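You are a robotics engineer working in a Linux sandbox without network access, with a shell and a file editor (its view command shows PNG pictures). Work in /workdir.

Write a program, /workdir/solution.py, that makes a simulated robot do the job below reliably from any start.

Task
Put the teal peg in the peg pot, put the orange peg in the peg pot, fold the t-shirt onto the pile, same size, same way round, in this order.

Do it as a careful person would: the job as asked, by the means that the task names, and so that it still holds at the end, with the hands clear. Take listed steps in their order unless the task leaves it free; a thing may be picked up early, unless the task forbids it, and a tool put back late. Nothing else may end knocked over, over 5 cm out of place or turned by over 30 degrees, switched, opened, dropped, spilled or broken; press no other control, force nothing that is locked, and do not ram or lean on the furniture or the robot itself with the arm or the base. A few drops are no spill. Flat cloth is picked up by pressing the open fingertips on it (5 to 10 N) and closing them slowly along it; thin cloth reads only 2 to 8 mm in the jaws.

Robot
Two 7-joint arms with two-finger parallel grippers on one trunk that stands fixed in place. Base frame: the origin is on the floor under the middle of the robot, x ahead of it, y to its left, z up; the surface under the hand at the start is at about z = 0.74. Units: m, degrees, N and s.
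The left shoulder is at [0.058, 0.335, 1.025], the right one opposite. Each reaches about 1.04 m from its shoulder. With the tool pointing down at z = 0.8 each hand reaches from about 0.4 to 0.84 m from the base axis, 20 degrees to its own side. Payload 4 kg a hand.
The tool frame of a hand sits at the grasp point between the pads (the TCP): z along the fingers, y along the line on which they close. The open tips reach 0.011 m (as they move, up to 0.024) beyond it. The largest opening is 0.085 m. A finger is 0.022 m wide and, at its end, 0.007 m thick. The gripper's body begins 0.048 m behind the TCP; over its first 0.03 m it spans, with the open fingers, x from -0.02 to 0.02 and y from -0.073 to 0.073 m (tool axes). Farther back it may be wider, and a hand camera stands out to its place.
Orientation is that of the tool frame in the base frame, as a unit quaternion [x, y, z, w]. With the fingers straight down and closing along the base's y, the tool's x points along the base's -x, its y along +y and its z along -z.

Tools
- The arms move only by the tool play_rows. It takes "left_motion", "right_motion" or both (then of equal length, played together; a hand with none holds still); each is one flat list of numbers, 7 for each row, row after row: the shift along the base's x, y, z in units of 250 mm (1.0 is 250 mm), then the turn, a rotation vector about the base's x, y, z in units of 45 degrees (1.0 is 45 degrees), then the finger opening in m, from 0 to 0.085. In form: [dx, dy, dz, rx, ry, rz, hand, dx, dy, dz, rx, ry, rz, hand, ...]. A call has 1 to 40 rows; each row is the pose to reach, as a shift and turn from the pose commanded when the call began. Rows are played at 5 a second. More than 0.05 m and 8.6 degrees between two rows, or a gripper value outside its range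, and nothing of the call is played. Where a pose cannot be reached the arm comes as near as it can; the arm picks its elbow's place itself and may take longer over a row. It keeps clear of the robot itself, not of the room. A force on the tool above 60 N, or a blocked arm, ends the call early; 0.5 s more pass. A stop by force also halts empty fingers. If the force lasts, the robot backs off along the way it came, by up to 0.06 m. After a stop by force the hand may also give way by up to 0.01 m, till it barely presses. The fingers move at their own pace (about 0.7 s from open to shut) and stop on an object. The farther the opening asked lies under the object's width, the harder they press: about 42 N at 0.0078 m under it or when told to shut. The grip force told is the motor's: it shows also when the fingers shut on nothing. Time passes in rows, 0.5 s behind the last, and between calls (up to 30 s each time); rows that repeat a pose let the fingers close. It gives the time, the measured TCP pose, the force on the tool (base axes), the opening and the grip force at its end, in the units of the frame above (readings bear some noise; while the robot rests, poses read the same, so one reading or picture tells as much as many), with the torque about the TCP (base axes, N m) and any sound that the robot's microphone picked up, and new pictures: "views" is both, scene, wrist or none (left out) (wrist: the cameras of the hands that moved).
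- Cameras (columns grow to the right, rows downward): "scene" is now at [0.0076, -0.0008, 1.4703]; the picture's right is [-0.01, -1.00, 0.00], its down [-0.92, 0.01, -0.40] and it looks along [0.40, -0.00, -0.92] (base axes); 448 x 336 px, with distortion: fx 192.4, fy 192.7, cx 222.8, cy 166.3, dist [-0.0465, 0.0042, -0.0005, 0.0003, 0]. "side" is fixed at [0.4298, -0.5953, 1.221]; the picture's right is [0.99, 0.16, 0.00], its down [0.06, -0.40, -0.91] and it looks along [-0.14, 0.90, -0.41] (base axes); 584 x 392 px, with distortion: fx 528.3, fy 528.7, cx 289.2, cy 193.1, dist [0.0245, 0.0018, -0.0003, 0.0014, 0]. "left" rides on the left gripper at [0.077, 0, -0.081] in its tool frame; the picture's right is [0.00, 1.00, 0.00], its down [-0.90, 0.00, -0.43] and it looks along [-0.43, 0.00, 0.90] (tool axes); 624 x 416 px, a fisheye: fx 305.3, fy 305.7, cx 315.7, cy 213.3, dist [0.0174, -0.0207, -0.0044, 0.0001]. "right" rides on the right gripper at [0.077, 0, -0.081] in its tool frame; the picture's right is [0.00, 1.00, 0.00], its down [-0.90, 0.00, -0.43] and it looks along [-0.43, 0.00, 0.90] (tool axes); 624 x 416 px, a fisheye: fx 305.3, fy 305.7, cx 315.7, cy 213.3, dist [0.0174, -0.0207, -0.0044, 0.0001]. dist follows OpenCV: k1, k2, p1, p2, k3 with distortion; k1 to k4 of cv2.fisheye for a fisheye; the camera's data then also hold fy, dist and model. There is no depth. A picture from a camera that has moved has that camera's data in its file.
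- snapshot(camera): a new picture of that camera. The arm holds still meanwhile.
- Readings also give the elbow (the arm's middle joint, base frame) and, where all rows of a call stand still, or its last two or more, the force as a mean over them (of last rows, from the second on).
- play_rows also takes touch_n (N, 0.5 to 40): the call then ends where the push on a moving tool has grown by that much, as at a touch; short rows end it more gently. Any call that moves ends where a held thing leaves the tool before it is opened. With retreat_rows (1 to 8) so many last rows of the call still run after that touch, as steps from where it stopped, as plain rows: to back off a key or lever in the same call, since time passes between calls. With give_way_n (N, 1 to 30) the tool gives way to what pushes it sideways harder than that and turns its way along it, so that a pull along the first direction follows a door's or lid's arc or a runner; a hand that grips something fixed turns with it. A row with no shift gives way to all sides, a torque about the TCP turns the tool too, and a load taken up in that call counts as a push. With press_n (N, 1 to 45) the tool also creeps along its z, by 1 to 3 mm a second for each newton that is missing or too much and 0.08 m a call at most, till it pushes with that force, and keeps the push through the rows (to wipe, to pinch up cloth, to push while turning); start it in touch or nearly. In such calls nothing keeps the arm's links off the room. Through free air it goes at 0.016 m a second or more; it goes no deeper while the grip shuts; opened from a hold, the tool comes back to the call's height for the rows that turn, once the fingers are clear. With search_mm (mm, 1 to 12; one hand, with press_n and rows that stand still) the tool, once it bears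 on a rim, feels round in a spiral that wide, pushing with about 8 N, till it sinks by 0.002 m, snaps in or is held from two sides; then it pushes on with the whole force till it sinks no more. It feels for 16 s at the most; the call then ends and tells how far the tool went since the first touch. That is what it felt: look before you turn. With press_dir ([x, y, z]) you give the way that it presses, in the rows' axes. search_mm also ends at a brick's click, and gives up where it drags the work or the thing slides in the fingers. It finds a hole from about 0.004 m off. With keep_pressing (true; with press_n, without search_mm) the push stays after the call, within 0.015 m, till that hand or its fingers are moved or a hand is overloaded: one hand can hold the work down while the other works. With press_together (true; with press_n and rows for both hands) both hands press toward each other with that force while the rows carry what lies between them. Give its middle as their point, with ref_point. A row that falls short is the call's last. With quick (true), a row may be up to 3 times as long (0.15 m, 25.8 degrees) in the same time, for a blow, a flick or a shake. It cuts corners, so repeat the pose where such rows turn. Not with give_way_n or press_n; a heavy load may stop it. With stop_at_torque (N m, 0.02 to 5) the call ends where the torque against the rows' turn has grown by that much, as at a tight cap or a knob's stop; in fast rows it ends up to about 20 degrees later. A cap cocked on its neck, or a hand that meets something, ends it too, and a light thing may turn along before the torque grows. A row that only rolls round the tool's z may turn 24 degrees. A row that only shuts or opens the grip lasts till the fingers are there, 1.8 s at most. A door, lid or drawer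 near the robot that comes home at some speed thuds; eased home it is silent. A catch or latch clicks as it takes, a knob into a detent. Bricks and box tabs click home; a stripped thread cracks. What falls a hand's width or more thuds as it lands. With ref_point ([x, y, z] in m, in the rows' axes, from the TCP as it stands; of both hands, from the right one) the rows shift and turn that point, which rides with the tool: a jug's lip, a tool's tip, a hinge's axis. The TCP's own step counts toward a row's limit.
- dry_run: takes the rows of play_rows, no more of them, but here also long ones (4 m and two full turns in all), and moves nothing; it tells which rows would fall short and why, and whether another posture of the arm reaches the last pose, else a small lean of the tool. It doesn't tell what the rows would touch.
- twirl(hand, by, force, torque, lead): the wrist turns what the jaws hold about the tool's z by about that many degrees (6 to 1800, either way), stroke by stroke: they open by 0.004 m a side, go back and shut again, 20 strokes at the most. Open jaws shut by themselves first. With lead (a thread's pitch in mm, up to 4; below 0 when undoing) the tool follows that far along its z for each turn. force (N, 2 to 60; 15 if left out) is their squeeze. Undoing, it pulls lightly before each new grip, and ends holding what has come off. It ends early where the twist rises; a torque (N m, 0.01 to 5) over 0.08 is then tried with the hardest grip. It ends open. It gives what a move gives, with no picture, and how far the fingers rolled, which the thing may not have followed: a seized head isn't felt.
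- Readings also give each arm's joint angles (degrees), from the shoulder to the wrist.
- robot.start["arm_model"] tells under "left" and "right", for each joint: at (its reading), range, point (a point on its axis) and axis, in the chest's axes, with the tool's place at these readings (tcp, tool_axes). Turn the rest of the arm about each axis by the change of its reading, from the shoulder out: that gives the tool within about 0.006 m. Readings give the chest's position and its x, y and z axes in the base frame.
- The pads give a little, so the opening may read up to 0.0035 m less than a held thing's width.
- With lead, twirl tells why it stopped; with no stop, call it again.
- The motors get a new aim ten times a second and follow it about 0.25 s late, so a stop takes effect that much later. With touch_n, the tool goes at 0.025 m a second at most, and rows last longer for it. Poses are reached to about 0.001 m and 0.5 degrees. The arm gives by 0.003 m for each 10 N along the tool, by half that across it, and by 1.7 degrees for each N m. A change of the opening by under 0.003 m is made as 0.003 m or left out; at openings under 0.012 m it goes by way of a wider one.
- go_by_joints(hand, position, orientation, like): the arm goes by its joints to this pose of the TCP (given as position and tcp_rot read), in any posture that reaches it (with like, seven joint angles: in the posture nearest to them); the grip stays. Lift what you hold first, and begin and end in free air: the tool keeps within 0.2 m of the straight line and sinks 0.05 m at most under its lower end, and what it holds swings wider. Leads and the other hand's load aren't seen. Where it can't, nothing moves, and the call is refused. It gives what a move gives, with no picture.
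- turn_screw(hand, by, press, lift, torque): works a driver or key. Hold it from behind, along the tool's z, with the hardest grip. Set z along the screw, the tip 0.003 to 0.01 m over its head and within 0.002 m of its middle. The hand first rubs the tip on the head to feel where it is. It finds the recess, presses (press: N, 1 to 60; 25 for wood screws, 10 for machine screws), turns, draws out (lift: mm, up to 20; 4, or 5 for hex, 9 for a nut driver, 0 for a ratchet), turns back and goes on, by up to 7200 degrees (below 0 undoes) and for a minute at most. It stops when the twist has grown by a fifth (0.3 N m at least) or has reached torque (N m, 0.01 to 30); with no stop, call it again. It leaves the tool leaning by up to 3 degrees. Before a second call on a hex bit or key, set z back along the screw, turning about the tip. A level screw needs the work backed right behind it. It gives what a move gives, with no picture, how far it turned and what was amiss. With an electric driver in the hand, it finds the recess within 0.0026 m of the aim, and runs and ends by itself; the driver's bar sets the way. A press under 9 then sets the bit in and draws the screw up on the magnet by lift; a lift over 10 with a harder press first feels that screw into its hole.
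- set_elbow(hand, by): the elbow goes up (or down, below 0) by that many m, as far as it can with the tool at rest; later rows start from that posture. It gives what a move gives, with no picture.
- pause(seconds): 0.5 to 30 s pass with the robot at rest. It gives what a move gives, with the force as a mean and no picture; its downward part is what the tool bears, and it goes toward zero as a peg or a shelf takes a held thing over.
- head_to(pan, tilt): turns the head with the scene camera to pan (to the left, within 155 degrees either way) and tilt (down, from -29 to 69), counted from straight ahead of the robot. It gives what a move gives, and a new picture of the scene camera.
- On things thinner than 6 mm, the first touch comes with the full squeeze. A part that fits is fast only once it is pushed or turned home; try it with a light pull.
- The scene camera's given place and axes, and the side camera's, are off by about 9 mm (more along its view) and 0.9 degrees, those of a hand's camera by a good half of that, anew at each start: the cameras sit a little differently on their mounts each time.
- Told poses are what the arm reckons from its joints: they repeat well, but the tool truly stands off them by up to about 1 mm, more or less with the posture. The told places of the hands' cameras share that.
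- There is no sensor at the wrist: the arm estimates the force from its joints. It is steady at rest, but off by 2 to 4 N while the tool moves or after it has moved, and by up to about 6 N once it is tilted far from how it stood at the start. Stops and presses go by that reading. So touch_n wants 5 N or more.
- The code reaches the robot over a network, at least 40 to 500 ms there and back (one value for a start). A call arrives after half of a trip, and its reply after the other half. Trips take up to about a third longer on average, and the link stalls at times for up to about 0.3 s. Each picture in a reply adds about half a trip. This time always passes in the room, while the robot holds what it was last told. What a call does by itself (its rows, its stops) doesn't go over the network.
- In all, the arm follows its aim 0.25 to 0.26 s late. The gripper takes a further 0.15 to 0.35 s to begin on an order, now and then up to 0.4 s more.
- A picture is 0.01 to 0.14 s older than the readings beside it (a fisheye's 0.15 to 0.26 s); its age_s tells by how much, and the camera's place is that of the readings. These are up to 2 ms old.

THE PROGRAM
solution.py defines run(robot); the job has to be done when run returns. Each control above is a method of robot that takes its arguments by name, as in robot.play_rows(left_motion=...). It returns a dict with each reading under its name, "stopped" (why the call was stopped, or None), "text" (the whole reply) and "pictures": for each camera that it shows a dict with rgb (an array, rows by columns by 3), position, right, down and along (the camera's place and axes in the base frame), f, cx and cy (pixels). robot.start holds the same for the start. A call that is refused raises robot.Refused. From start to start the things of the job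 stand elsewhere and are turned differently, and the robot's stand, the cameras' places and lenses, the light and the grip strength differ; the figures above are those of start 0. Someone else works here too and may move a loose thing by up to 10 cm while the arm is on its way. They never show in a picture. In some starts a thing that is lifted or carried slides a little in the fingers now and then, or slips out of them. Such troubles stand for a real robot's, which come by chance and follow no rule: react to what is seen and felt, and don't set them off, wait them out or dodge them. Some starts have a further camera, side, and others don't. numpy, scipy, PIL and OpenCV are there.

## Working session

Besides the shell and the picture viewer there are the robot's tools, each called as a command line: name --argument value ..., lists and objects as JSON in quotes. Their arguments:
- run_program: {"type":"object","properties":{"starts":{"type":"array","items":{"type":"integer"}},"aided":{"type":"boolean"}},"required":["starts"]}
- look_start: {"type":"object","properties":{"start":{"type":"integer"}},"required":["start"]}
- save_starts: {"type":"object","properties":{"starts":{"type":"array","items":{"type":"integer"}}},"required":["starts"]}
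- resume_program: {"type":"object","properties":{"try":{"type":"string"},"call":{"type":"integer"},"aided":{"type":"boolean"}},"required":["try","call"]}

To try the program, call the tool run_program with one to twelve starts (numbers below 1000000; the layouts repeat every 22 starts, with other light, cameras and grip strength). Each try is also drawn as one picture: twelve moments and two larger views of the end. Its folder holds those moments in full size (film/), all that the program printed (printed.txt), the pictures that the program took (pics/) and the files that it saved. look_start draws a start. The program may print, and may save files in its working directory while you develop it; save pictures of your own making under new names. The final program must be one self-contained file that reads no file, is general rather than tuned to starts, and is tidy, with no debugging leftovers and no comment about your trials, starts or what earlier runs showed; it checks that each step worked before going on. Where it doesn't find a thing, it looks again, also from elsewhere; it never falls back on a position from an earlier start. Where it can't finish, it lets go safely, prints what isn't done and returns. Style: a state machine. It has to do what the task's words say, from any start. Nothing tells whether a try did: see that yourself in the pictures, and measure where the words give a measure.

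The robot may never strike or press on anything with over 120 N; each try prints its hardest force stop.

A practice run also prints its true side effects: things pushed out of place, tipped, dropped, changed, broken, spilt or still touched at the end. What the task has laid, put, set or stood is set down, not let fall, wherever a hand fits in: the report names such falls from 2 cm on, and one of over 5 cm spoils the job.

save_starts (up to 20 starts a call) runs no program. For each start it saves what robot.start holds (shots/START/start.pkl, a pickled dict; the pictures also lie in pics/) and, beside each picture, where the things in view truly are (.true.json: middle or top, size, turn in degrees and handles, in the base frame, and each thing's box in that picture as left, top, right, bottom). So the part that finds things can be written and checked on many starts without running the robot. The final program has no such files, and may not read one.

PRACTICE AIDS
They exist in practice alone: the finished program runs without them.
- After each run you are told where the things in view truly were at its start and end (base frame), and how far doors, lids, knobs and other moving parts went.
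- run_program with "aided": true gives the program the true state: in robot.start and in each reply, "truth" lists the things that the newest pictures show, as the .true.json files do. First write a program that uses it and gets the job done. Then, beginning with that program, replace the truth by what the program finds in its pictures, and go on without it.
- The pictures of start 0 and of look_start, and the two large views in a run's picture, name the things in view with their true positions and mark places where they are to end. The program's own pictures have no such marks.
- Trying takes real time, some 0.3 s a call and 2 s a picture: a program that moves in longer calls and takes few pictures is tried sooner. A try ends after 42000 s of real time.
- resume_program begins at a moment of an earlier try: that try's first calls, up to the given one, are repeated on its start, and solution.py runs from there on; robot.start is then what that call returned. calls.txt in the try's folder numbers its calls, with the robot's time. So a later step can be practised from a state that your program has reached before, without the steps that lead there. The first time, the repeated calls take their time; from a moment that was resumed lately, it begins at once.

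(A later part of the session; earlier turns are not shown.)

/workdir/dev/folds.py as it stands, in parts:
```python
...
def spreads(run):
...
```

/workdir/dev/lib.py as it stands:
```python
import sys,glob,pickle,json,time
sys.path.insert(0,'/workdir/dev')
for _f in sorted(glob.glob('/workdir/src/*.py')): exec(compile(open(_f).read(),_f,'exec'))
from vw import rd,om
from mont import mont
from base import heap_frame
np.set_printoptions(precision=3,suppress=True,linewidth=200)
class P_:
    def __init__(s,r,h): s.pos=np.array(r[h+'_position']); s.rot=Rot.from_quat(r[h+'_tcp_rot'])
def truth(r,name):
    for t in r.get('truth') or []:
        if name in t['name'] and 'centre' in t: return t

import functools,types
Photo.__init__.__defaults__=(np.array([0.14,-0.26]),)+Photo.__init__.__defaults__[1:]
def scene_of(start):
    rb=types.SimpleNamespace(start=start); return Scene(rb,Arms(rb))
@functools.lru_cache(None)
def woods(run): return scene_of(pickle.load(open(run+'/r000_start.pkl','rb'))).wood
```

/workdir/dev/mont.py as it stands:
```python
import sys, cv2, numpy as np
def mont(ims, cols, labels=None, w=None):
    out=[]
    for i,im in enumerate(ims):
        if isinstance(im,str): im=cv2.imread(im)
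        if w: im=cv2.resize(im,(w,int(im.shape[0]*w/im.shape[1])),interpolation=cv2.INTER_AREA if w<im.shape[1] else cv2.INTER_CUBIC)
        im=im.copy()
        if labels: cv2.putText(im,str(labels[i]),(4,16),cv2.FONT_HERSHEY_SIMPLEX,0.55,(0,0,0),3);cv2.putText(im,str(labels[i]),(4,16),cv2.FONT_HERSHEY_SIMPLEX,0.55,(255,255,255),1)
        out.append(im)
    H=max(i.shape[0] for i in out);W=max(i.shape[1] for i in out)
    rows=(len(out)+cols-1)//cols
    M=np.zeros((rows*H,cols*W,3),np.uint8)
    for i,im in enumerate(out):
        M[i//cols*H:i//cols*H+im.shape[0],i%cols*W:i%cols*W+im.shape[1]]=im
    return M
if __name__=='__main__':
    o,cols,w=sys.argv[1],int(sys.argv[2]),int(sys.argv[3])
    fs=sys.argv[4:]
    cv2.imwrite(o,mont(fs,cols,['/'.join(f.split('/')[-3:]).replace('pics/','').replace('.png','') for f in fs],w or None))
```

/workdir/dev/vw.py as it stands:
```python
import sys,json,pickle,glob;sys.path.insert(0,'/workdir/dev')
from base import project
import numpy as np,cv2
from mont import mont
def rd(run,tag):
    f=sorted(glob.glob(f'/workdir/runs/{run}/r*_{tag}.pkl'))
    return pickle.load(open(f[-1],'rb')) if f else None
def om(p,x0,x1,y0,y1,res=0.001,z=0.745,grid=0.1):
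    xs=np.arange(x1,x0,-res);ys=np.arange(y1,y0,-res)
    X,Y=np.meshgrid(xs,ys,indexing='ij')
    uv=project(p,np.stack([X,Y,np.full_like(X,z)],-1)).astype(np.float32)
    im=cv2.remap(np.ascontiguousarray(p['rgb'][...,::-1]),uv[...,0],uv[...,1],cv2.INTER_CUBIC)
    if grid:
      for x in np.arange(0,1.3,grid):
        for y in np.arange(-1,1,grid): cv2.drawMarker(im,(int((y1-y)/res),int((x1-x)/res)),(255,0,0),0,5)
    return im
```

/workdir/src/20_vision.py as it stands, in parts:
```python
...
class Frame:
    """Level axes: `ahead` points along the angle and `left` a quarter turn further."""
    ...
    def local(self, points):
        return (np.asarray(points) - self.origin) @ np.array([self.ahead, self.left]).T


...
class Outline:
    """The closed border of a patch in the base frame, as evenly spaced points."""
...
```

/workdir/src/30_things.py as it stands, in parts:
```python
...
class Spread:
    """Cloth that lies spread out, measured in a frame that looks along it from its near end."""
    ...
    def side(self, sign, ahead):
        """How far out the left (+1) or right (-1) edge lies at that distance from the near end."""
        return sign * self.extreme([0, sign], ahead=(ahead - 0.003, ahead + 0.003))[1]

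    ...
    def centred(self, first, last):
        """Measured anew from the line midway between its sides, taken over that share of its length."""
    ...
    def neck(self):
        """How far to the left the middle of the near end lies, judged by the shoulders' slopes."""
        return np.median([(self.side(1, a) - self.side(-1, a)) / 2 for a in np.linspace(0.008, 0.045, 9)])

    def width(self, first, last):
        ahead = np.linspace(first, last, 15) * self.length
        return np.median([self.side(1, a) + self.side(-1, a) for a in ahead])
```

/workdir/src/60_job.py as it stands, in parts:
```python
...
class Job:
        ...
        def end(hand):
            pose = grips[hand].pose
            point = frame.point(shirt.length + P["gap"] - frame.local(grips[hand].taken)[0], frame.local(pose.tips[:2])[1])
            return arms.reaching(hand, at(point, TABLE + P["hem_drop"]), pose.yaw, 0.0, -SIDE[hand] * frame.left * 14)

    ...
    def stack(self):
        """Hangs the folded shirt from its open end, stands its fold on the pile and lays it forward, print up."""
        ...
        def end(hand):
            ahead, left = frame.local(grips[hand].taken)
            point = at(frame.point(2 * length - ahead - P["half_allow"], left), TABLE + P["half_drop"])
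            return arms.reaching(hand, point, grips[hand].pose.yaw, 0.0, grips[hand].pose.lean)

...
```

View /workdir/tmp/a.png

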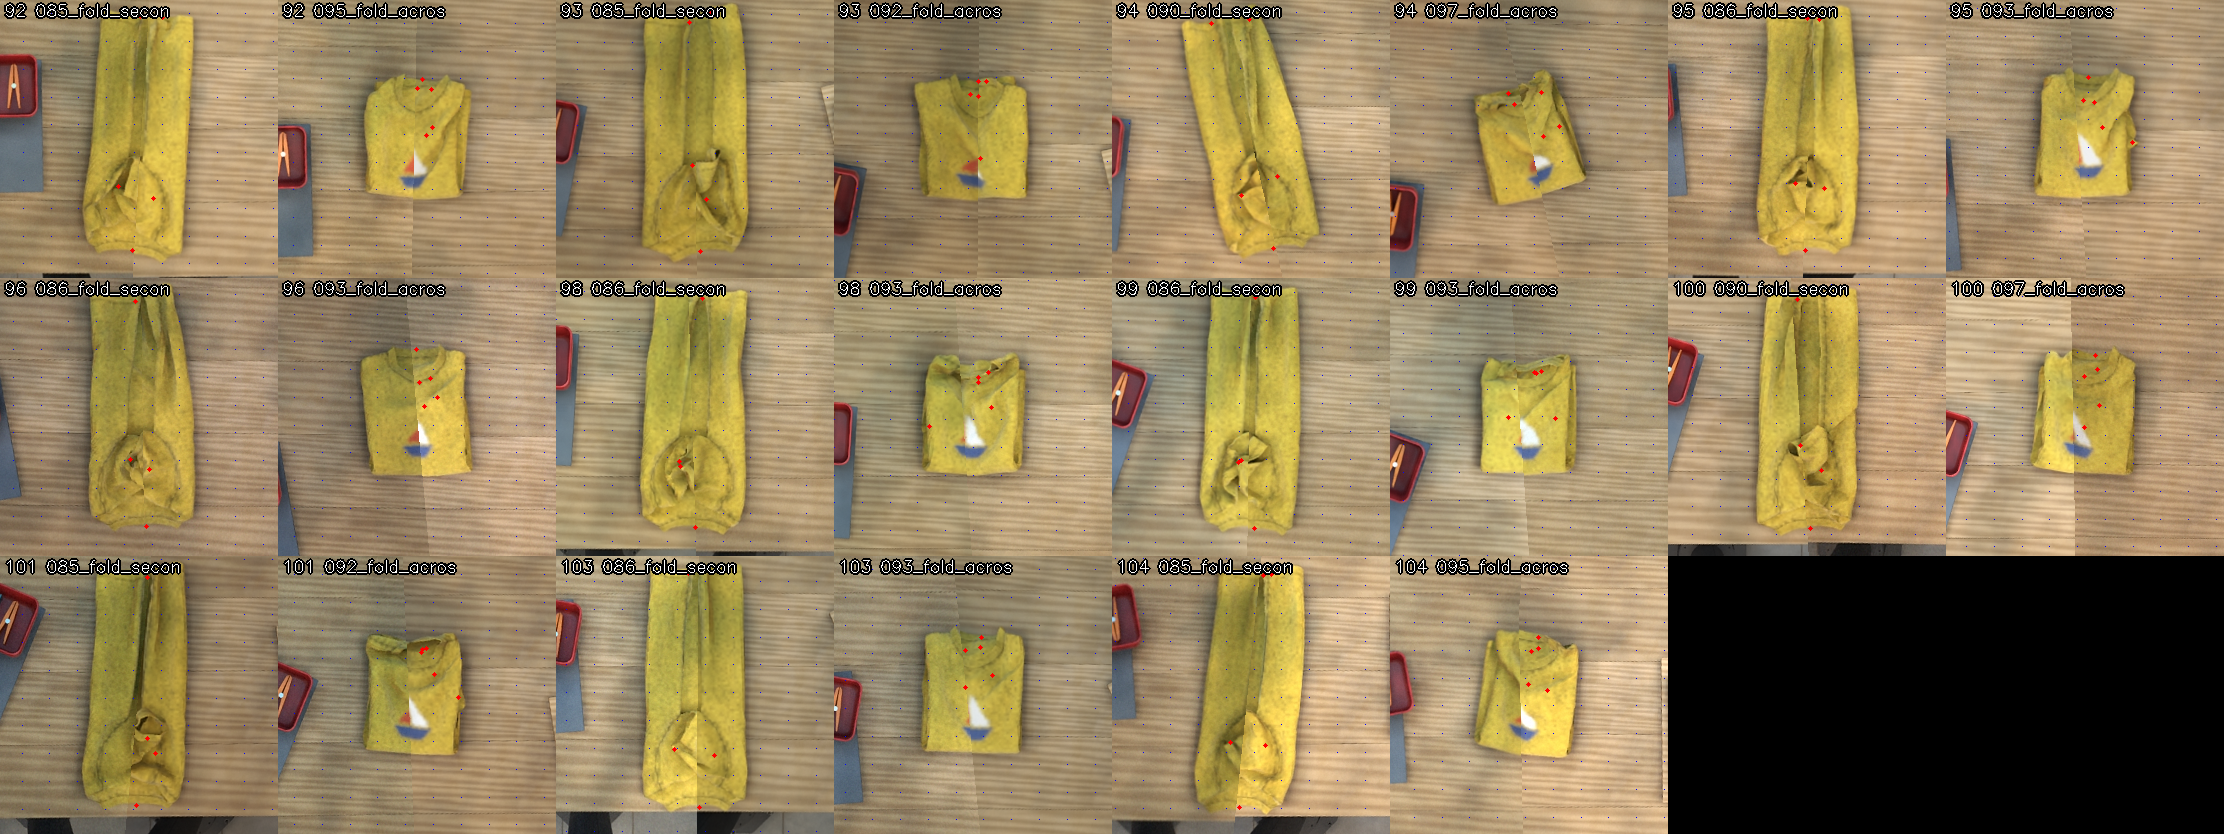

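```bash
cd /workdir && cat > dev/cache.py <<'E'
# caches outlines of every two-handed look:  cache.py BATCH...
import sys; sys.path.insert(0,'/workdir/dev')
from folds import *
for b in sys.argv[1:]:
    out={}
    for run in sorted(glob.glob(f'/workdir/runs/{b}_start*')):
        try: S=spreads(run)
        except Exception as e: print(run,e); continue
        out[int(run.split('start')[-1])]=[(t,s.outline.points,s.outline.hidden,s.frame.origin,s.frame.angle,tr) for t,s,tr,r in S]
    pickle.dump(out,open(f'/workdir/tmp/outl_{b}.pkl','wb'))
E
time python dev/cache.py 009 012 013 2>&1 | tail -3
cat > dev/neck.py <<'E'
import sys; sys.path.insert(0,'/workdir/dev')
from lib import *
def load(*bs):
    for b in bs:
        for n,L in pickle.load(open(f'/workdir/tmp/outl_{b}.pkl','rb')).items():
            for t,p,h,o,a,tr in L: yield b,n,t,Spread(Outline(p,h),Frame(o,a)),tr
if __name__=='__main__':
  for b,n,t,s,tr in load('009','012','013'):
    if t in('smooth_out','turn_over') and tr:
        c=s.centred(.52,.92); T=c.frame.local(tr['neck'][:2]); oc=c.frame.local(np.array(tr['own_corners'])[:,:2])
        alt=np.median([(c.side(1,a)-c.side(-1,a))/2 for a in np.linspace(.05,.08,7)])
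        print(b,n,t[:6],f"len {c.length:.3f} w {c.width(.52,.92):.3f} A {c.outline.area:.3f} true {T[1]*1e3:4.0f} a{T[0]*1e3:3.0f} est {c.neck()*1e3:4.0f} alt {alt*1e3:4.0f} hem {np.round(oc[:2].ravel()*1e3).astype(int)} cuffs {np.round(oc[2:].ravel()*1e3).astype(int)}")
E
python dev/neck.py | grep smooth
```

```text
009 78 smooth len 0.442 w 0.319 A 0.146 true   -1 a  9 est   -1 alt   -4 hem [ 435  162  430 -138] cuffs [ 114 -232   94  221]
009 79 smooth len 0.444 w 0.321 A 0.146 true  -16 a 12 est   17 alt   32 hem [ 432  165  435 -135] cuffs [ 151 -215   89  225]
009 81 smooth len 0.442 w 0.319 A 0.142 true    3 a  7 est    5 alt   -2 hem [ 433  159  428 -146] cuffs [ 119 -221  126  213]
009 83 smooth len 0.431 w 0.319 A 0.140 true   -6 a 13 est    3 alt    2 hem [ 430  152  420 -155] cuffs [ 128 -216  112  216]
009 89 smooth len 0.409 w 0.316 A 0.131 true   -5 a 37 est   -7 alt   -4 hem [ 407  159  400 -145] cuffs [  96 -195   87  183]
009 91 smooth len 0.430 w 0.321 A 0.143 true   -6 a 15 est   -1 alt    1 hem [ 424  160  423 -149] cuffs [ 108 -224   98  223]
012 100 smooth len 0.436 w 0.322 A 0.141 true  -17 a 11 est   -1 alt   14 hem [ 421  142  424 -136] cuffs [ 150 -197   86  223]
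012 101 smooth len 0.435 w 0.324 A 0.140 true  -12 a  8 est    5 alt   12 hem [ 423  151  425 -150] cuffs [ 110 -158   98  215]
012 103 smooth len 0.435 w 0.319 A 0.137 true  -10 a  3 est    1 alt    6 hem [ 420  156  427 -142] cuffs [ 112 -214   97  203]
012 104 smooth len 0.444 w 0.315 A 0.139 true   -2 a 14 est   10 alt    0 hem [ 433  152  432 -147] cuffs [ 113 -224  119  218]
012 92 smooth len 0.434 w 0.326 A 0.144 true    0 a  9 est   -8 alt   -2 hem [ 434  162  430 -159] cuffs [ 115 -219  117  204]
012 93 smooth len 0.438 w 0.317 A 0.138 true  -15 a 10 est    8 alt   25 hem [ 425  156  429 -138] cuffs [ 148 -202   95  221]
012 94 smooth len 0.426 w 0.316 A 0.139 true    6 a  6 est   -4 alt   -9 hem [ 413  160  418 -142] cuffs [  88 -225  119  216]
012 95 smooth len 0.432 w 0.313 A 0.137 true   -0 a  5 est    1 alt    3 hem [ 424  163  419 -138] cuffs [ 110 -204  101  219]
012 96 smooth len 0.430 w 0.316 A 0.140 true  -10 a  5 est   -9 alt   -2 hem [ 414  162  418 -141] cuffs [ 114 -221   91  216]
012 98 smooth len 0.433 w 0.320 A 0.139 true   -7 a  8 est   -3 alt  -10 hem [ 423  147  424 -155] cuffs [ 115 -216  107  167]
012 99 smooth len 0.433 w 0.322 A 0.139 true    2 a  5 est   -6 alt  -20 hem [ 425  156  418 -151] cuffs [  88 -234  111  179]
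013 104 smooth len 0.438 w 0.321 A 0.139 true  -13 a  9 est    9 alt    9 hem [ 422  161  427 -142] cuffs [ 135 -215  106  161]
013 79 smooth len 0.439 w 0.318 A 0.141 true  -16 a 11 est   23 alt   33 hem [ 429  162  431 -138] cuffs [ 153 -197   87  225]
013 82 smooth len 0.420 w 0.315 A 0.133 true    0 a 12 est   -4 alt  -19 hem [ 408  142  410 -148] cuffs [  95 -226  132  182]
013 84 smooth len 0.432 w 0.323 A 0.140 true    3 a 16 est   -9 alt   -2 hem [ 427  160  428 -147] cuffs [ 108 -222  108  228]
013 88 smooth len 0.437 w 0.326 A 0.142 true   -1 a  7 est   10 alt   21 hem [ 430  158  430 -146] cuffs [ 153 -176   96  236]
013 90 smooth len 0.420 w 0.326 A 0.136 true    3 a  7 est    4 alt    5 hem [ 414  164  412 -146] cuffs [ 111 -196  101  214]
013 92 smooth len 0.436 w 0.321 A 0.140 true   -9 a  9 est   -5 alt    2 hem [ 428  157  434 -155] cuffs [ 132 -167   88  197]
013 94 smooth len 0.434 w 0.317 A 0.140 true   -4 a  8 est    2 alt   13 hem [ 426  151  424 -147] cuffs [ 125 -156   92  233]
013 95 smooth len 0.423 w 0.315 A 0.135 true    6 a 20 est  -24 alt  -10 hem [ 406  161  407 -145] cuffs [  99 -214  126  214]
013 97 smooth len 0.428 w 0.324 A 0.138 true  -12 a  6 est   -2 alt    1 hem [ 423  151  422 -150] cuffs [ 128 -212  115  183]
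013 98 smooth len 0.435 w 0.324 A 0.146 true    4 a  3 est   -3 alt    2 hem [ 430  160  426 -160] cuffs [ 121 -213  107  236]
013 99 smooth len 0.442 w 0.320 A 0.143 true   -6 a  8 est  -11 alt    1 hem [ 431  146  432 -152] cuffs [ 101 -194   97  224]
real	0m31.148s
user	0m27.089s
sys	0m4.283s
```

```bash
cd /workdir && cat > tmp/n2.py <<'E'
import sys; sys.path.insert(0,'/workdir/dev')
from neck import *
ims=[];lab=[]
for b,n,t,s,tr in load('012','013'):
    if t in('smooth_out','turn_over') and tr:
        c=s.centred(.52,.92); T=c.frame.local(tr['neck'][:2]); oc=c.frame.local(np.array(tr['own_corners'])[:,:2])
        im=np.full((150,340,3),255,np.uint8); px=lambda q:np.round(np.stack([170-np.asarray(q)[...,1]/.0015,140-np.asarray(q)[...,0]/.0015],-1)).astype(np.int32)
        cv2.fillPoly(im,[px(c.local)],(60,200,220)); cv2.line(im,(170,0),(170,150),(0,0,0))
        for q in (T,*oc): cv2.circle(im,tuple(px(q)),2,(0,0,255),-1)
        ims.append(im);lab.append(f'{b} {n} {t[:4]}')
cv2.imwrite('tmp/a.png',mont(ims,6,lab))
E
python tmp/n2.py
```

```text
(no output)
```

View /workdir/tmp/a.png

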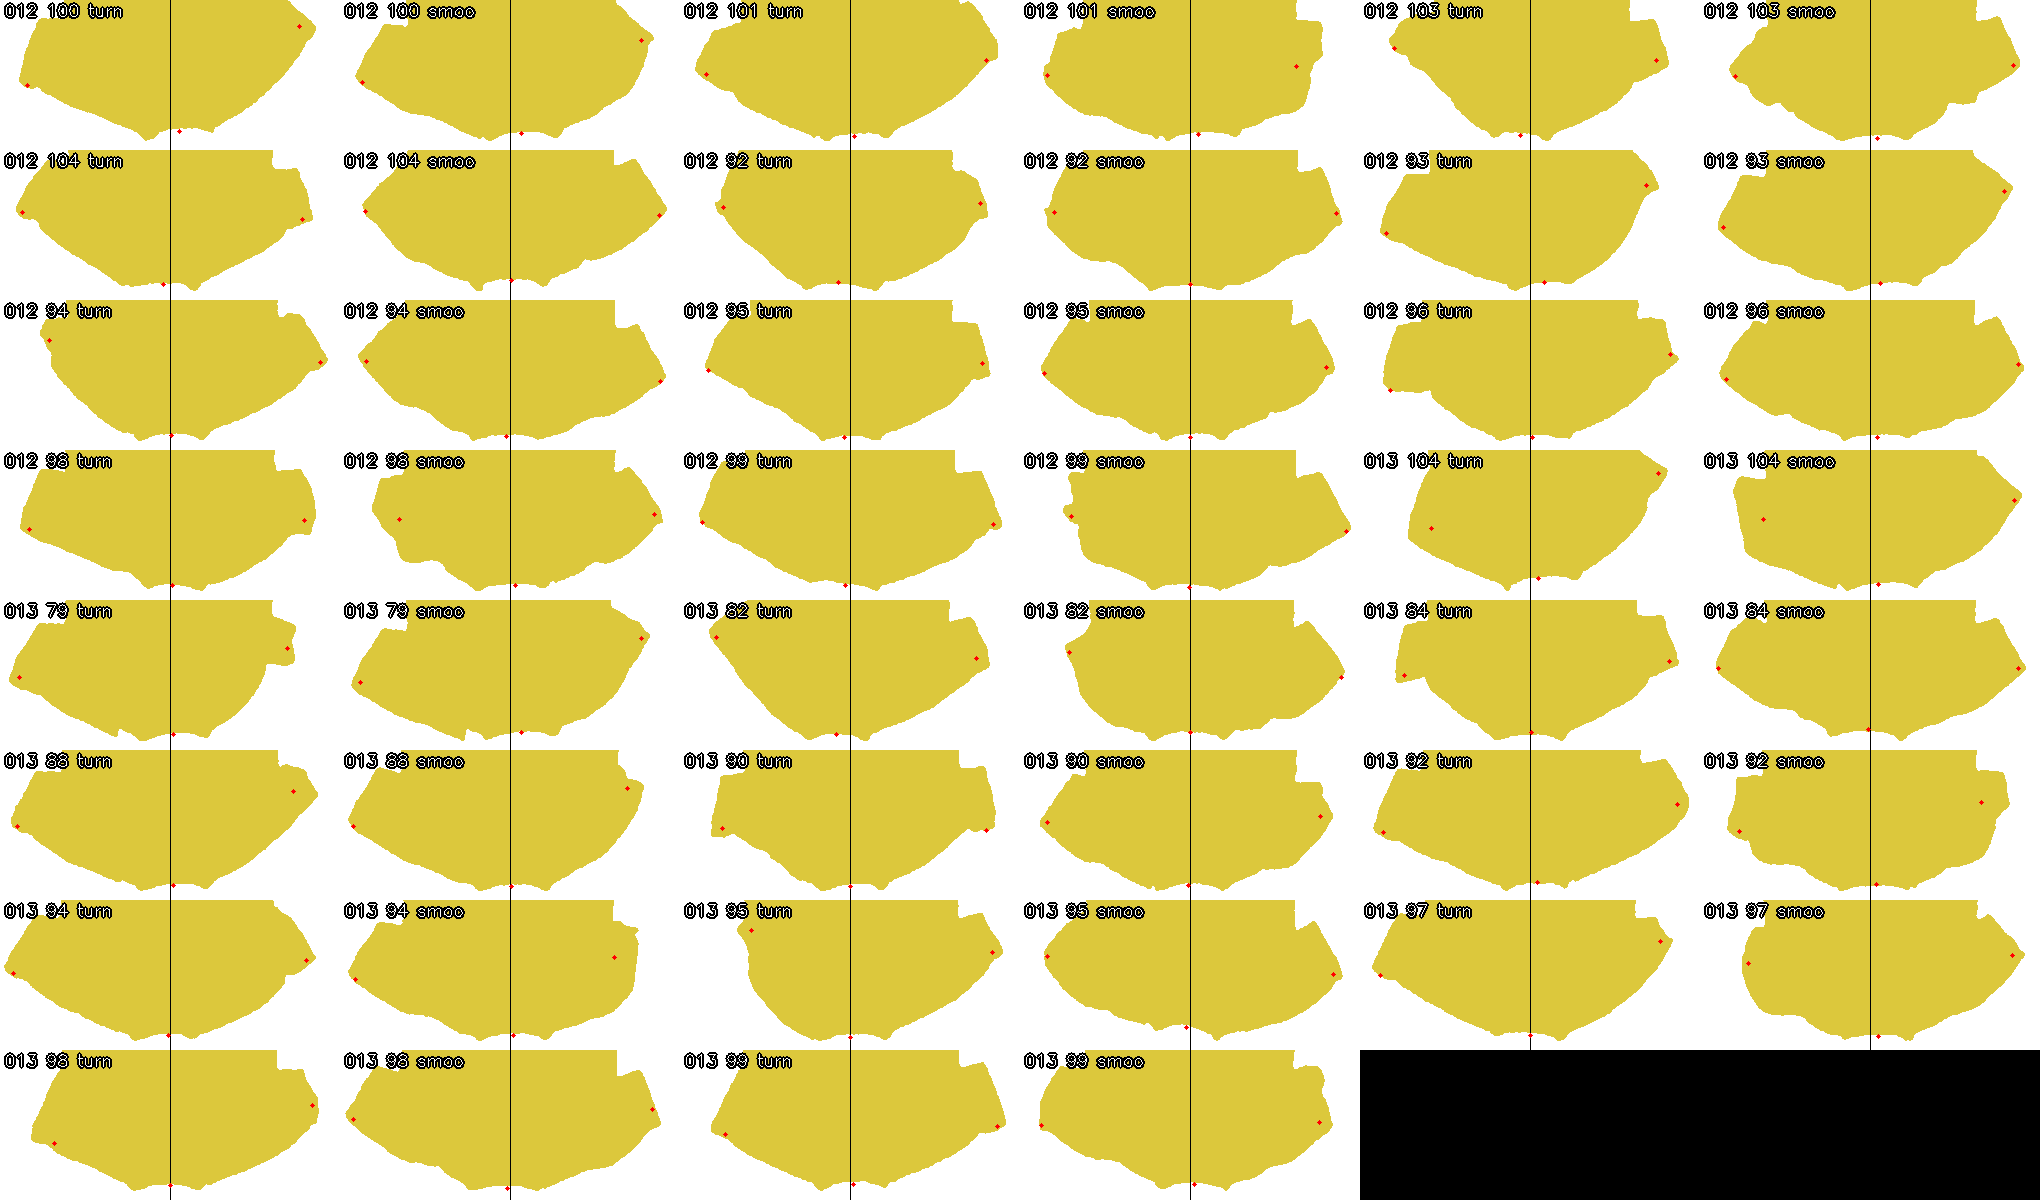

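```bash
cd /workdir && HALF=0.26 python dev/looks.py 013 "[79,82,84,88,90,92,94,95,97,98,99,104]" turn_over,smooth_out 0.002 8 1; python dev/neck.py | grep -v "^009" | grep turn | cut -c1-60,80-
```

```text
012 100 turn_o len 0.455 w 0.319 A 0.141 true  -13 a 14 est  432  149  435 -131] cuffs [ 171 -193   83  215]
012 101 turn_o len 0.416 w 0.326 A 0.135 true   -5 a  6 est  404  163  380 -137] cuffs [ 119 -204   99  217]
012 103 turn_o len 0.449 w 0.313 A 0.133 true   15 a  7 est  436  139  420 -134] cuffs [ 120 -189  138  204]
012 104 turn_o len 0.444 w 0.310 A 0.138 true   11 a  9 est  437  149  415 -131] cuffs [ 106 -198  116  222]
012 92 turn_o len 0.448 w 0.315 A 0.137 true   18 a 12 est  448  158  425 -146] cuffs [ 130 -195  125  190]
012 93 turn_o len 0.452 w 0.313 A 0.135 true  -21 a 12 est  421  158  421 -122] cuffs [ 157 -174   85  216]
012 94 turn_o len 0.446 w 0.314 A 0.138 true   -1 a  8 est  417  152  432 -131] cuffs [ 118 -224  149  181]
012 95 turn_o len 0.441 w 0.310 A 0.135 true    8 a  4 est  418  143  413 -128] cuffs [ 115 -198  105  213]
012 96 turn_o len 0.442 w 0.318 A 0.142 true   -3 a  4 est  424  164  414 -123] cuffs [ 129 -210   75  210]
012 98 turn_o len 0.438 w 0.315 A 0.141 true   -3 a  8 est  420  159  428 -140] cuffs [ 105 -201   91  211]
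012 99 turn_o len 0.442 w 0.316 A 0.142 true    7 a  8 est  424  140  418 -139] cuffs [  99 -214  102  221]
013 104 turn_o len 0.459 w 0.310 A 0.132 true  -13 a 18 est  429  156  439 -124] cuffs [ 175 -192   92  149]
013 79 turn_o len 0.448 w 0.309 A 0.139 true   -5 a  9 est  431  161  427 -128] cuffs [ 138 -175   95  226]
013 82 turn_o len 0.438 w 0.310 A 0.130 true   21 a 10 est  420  146  393 -137] cuffs [ 122 -189  155  202]
013 84 turn_o len 0.443 w 0.315 A 0.137 true   -1 a 12 est  428  154  430 -128] cuffs [ 119 -209   98  188]
013 88 turn_o len 0.430 w 0.322 A 0.139 true   -5 a  7 est  423  159  409 -132] cuffs [ 149 -184   96  230]
013 90 turn_o len 0.444 w 0.325 A 0.140 true    0 a  6 est  431  162  420 -131] cuffs [  91 -203   94  191]
013 92 turn_o len 0.446 w 0.322 A 0.148 true  -11 a 12 est  431  158  435 -150] cuffs [ 128 -220   87  220]
013 94 turn_o len 0.442 w 0.314 A 0.143 true    3 a  7 est  424  147  422 -131] cuffs [ 121 -204  100  236]
013 95 turn_o len 0.444 w 0.316 A 0.135 true   -1 a  5 est  411  155  423 -139] cuffs [ 131 -213  166  149]
013 97 turn_o len 0.446 w 0.318 A 0.140 true   -1 a  8 est  431  147  398 -122] cuffs [ 148 -195   98  225]
013 98 turn_o len 0.439 w 0.316 A 0.141 true   -0 a  7 est  430  158  426 -145] cuffs [ 127 -214   71  175]
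013 99 turn_o len 0.445 w 0.318 A 0.142 true   -5 a  9 est  423  146  434 -145] cuffs [  97 -220   84  187]
```

View /workdir/tmp/a.png

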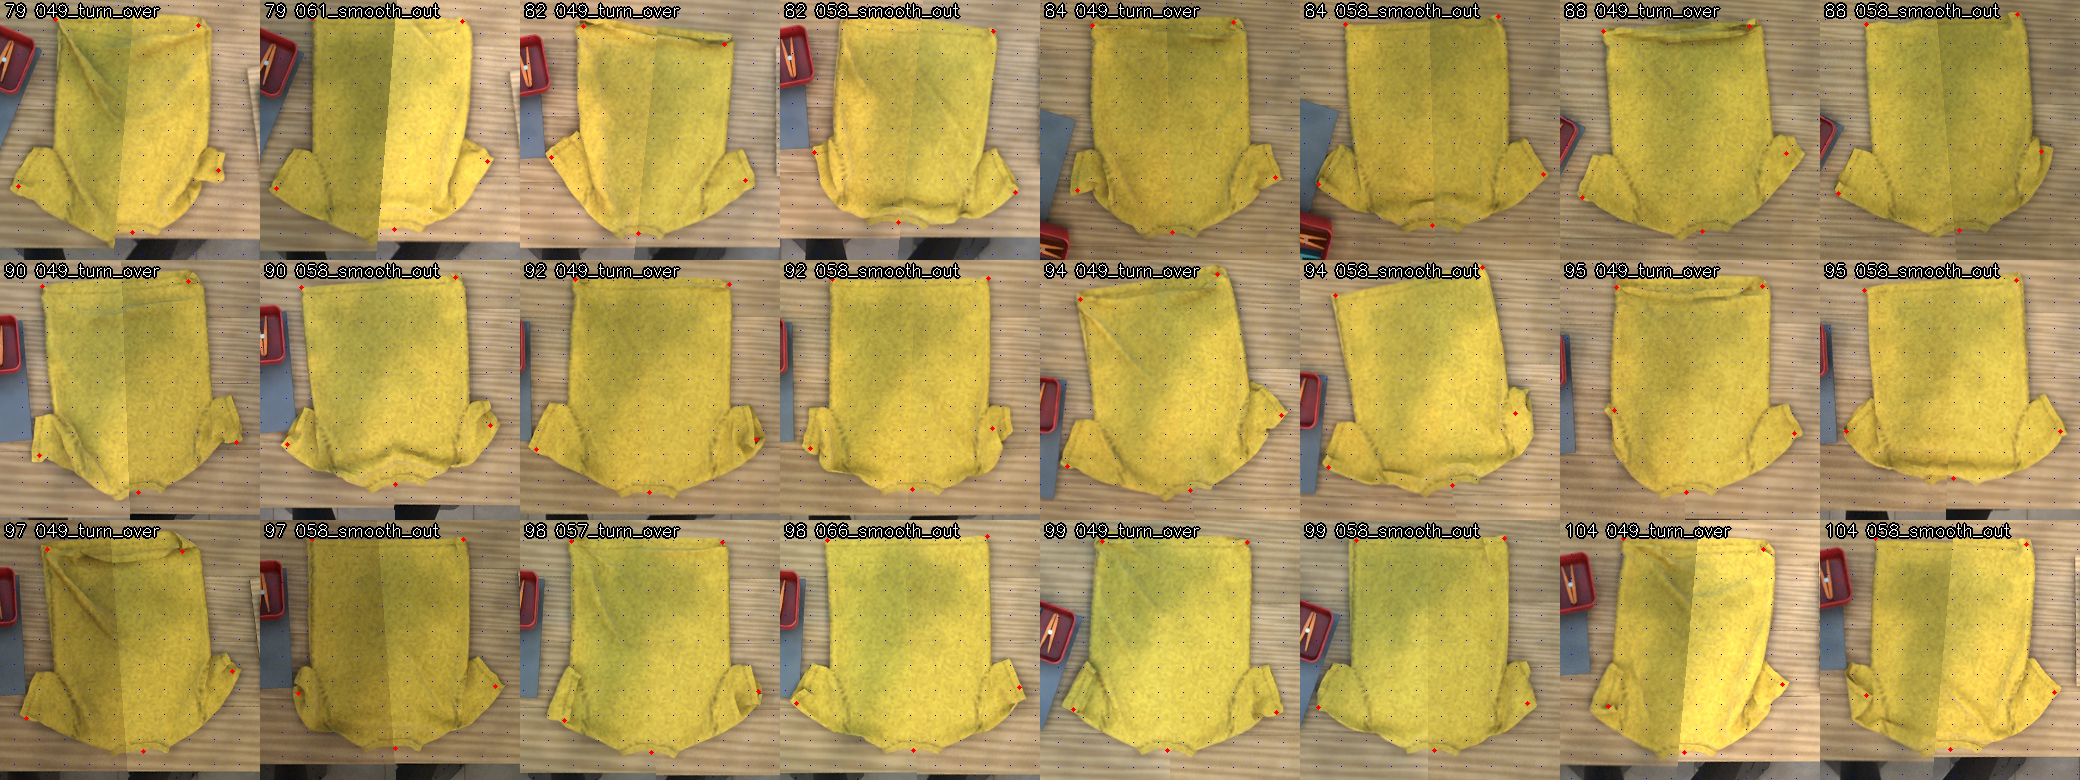

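```bash
cd /workdir && cat > tmp/n3.py <<'E'
import sys; sys.path.insert(0,'/workdir/dev')
from neck import *
def collar(s,end=-1):
    lefts=np.arange(-0.12,0.1201,0.002)
    prof=np.array([end*s.end(end,l) for l in lefts])
    def p(c,o): return np.interp(c+o,lefts,prof)
    cs=np.arange(-0.04,0.0401,0.001)
    tips=[np.max([p(cs,sg*o) for o in (0.041,0.045,0.049)],axis=0)-(p(cs,sg*0.022)+p(cs,sg*0.066))/2 for sg in (1,-1)]
    sc=np.minimum(*tips)+0.5*(tips[0]+tips[1]); k=sc.argmax(); return cs[k],min(tips[0][k],tips[1][k])
E_=[]
for b,n,t,s,tr in load('009','012','013'):
    if not tr: continue
    if t in('smooth_out','turn_over'): c=s.centred(.52,.92); e=-1
    elif t=='fold_second_side': c=s.centred(.15,.9); e=-1
    elif t.startswith('fold_across') and (b!='013' or n in(98,104)): c=s.centred(.15,.8); e=1
    else: continue
    T=c.frame.local(tr['neck'][:2]); m,q=collar(c,e); E_.append((t,T[1],m,q,b,n))
for t in sorted({e[0] for e in E_}):
    A=np.array([e[1:4] for e in E_ if e[0]==t])*1e3; d=A[:,1]-A[:,0]
    print(t,len(A),'true sd',A[:,0].std().round(1),'err mean',d.mean().round(1),'sd',d.std().round(1)); print('  ',[(int(a),int(b),int(c)) for a,b,c in A])
E
python tmp/n3.py; for f in runs/0{07,08,09,12,13}_*/log.txt; do c=$(grep -c "^== put_.*peg" $f); [ $c -gt 2 ] && echo $f $c; done; grep -l "left the tool" runs/*/log.txt
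```

```text
fold_across 32 true sd 7.4 err mean 1.4 sd 28.4
   [(-10, 32, 0), (-14, -33, 0), (-1, -15, 7), (-2, -15, 6), (-1, -15, 6), (-1, -15, 5), (13, -40, 0), (-8, 36, -2), (-15, -29, 0), (-8, -36, 1), (8, -13, 7), (-5, 32, 2), (-4, 32, 1), (-4, 32, 2), (-1, 38, 0), (-16, -40, 1), (-16, -40, 0), (-17, -40, 0), (-16, -40, 0), (0, 26, 0), (-7, -40, 0), (-11, -29, 5), (-12, 30, -1), (-11, -5, 12), (-6, -23, 4), (-7, -2, 6), (-9, -36, -2), (6, 24, -1), (-2, 26, -1), (-11, -16, 6), (-6, 28, 3), (-14, 24, -3)]
fold_across_collar 2 true sd 13.8 err mean 8.0 sd 15.2
   [(-22, -29, 7), (4, 28, 3)]
fold_second_side 35 true sd 8.8 err mean -8.2 sd 21.5
   [(-1, 28, -1), (-10, 36, 0), (-2, -15, 9), (18, 21, 8), (-10, -33, -1), (-9, 28, -2), (-5, 2, 9), (7, -25, -2), (-3, -31, -2), (-11, -40, 0), (0, -17, -1), (-8, -14, 9), (-9, -27, 0), (-5, -27, -1), (-8, -3, 9), (3, 2, 12), (-1, 8, 7), (-7, -11, 10), (10, -23, 0), (3, -25, -2), (0, -31, 0), (-6, -31, -1), (-8, -23, -2), (-23, -24, 13), (-5, 30, -1), (-11, -8, 7), (2, 5, 11), (2, -3, 7), (2, 1, 10), (-13, -33, -1), (0, -25, -1), (13, -25, -1), (-17, -13, 7), (11, -23, -1), (-7, -8, 9)]
smooth_out 29 true sd 6.9 err mean -1.2 sd 6.0
   [(-1, -3, 10), (-15, -21, 9), (2, -13, 8), (-5, -3, 6), (-5, 1, 1), (-5, -7, 11), (-16, -22, 7), (-11, -18, 6), (-10, -3, 7), (-1, -1, 12), (0, 8, 7), (-14, -15, 8), (6, 8, 5), (0, -11, 10), (-9, -13, 7), (-6, 2, 8), (1, 3, 6), (-12, -18, 8), (-15, -15, 9), (0, 3, 9), (2, 7, 10), (-1, -3, 8), (3, -9, 5), (-9, -7, 6), (-4, -3, 8), (5, 4, 9), (-11, -12, 6), (4, 8, 6), (-5, -1, 10)]
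turn_over 35 true sd 9.1 err mean -0.1 sd 5.1
   [(-1, -7, 9), (-20, -21, 10), (5, 0, 8), (12, 19, 10), (4, 4, 9), (5, 0, 4), (0, 9, 9), (4, 2, 9), (0, -3, 9), (2, 7, 4), (3, 0, 11), (3, 8, 9), (-13, -15, 11), (-5, -15, 7), (14, 16, 12), (10, 16, 5), (17, 14, 8), (-20, -20, 9), (0, -4, 9), (8, 5, 9), (-3, -5, 7), (-3, -5, 8), (7, 16, 6), (-12, -17, 10), (-4, -3, 9), (20, 20, 9), (0, 2, 8), (-4, -5, 8), (0, -5, 9), (-10, -9, 10), (2, 8, 8), (0, -1, 5), (0, 8, 8), (0, 8, 7), (-4, 1, 9)]
runs/007_start47/log.txt 3
runs/007_start53/log.txt 3
runs/008_start67/log.txt 3
runs/008_start76/log.txt 3
runs/012_start100/log.txt 3
runs/012_start94/log.txt 3
runs/013_start98/log.txt 3
runs/008_start70/log.txt
```

```bash
cd /workdir && python - <<'E'
import sys; sys.path.insert(0,'dev')
from lib import *
for run in sorted(glob.glob('runs/0[01][789123]_*')):
    first={};seen=set()
    for f in sorted(glob.glob(run+'/r*.pkl')):
        r=pickle.load(open(f,'rb'))
        for t in r.get('truth') or []:
            if 'centre' not in t or 'yellow' in t['name']: continue
            c=np.array(t['centre'][:2]); k=t['name']
            if k in first and np.linalg.norm(c-first[k])>0.012 and k not in seen:
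                seen.add(k)
                if 'peg' in k and 'pot' not in k and t['centre'][2]>0.755: continue
                print(run,f.split('/')[-1],k,np.round(c-first[k],3),t['centre'][2])
            first.setdefault(k,c)
E
```

```text
runs/007_start45 r046_turn_over.pkl peg pot [-0.027  0.039] 0.766
runs/007_start46 r046_turn_over.pkl peg pot [-0.012  0.059] 0.766
runs/007_start46 r046_turn_over.pkl peg mat [-0.013  0.062] 0.743
runs/007_start47 r014_put_teal_peg.pkl teal peg [-0.06  -0.043] 0.748
runs/007_start47 r052_turn_over.pkl peg mat [ 0.01  -0.007] 0.743
runs/007_start53 r013_put_teal_peg.pkl teal peg [ 0.02  -0.052] 0.754
runs/007_start56 r047_turn_over.pkl peg mat [-0.008  0.02 ] 0.743
runs/007_start56 r047_turn_over.pkl peg pot [-0.011  0.012] 0.766
runs/008_start67 r024_put_orange_peg.pkl orange peg [0.061 0.006] 0.748
runs/008_start76 r024_put_orange_peg.pkl orange peg [0.018 0.071] 0.754
runs/009_start84 r017_put_teal_peg.pkl teal peg [-0.126  0.058] 0.755
runs/009_start91 r069_fold_first_side.pkl peg pot [ 0.011 -0.007] 0.766
runs/009_start91 r069_fold_first_side.pkl peg mat [ 0.011 -0.005] 0.743
runs/011_start91 r093_resumed.pkl peg mat [ 0.011 -0.005] 0.743
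runs/011_start91 r093_resumed.pkl peg pot [ 0.011 -0.007] 0.766
runs/012_start100 r014_put_teal_peg.pkl teal peg [-0.03   0.044] 0.748
runs/012_start94 r024_put_orange_peg.pkl orange peg [ 0.033 -0.051] 0.748
runs/013_start84 r017_put_teal_peg.pkl teal peg [-0.125  0.058] 0.755
runs/013_start98 r014_put_teal_peg.pkl teal peg [0.003 0.059] 0.748
```

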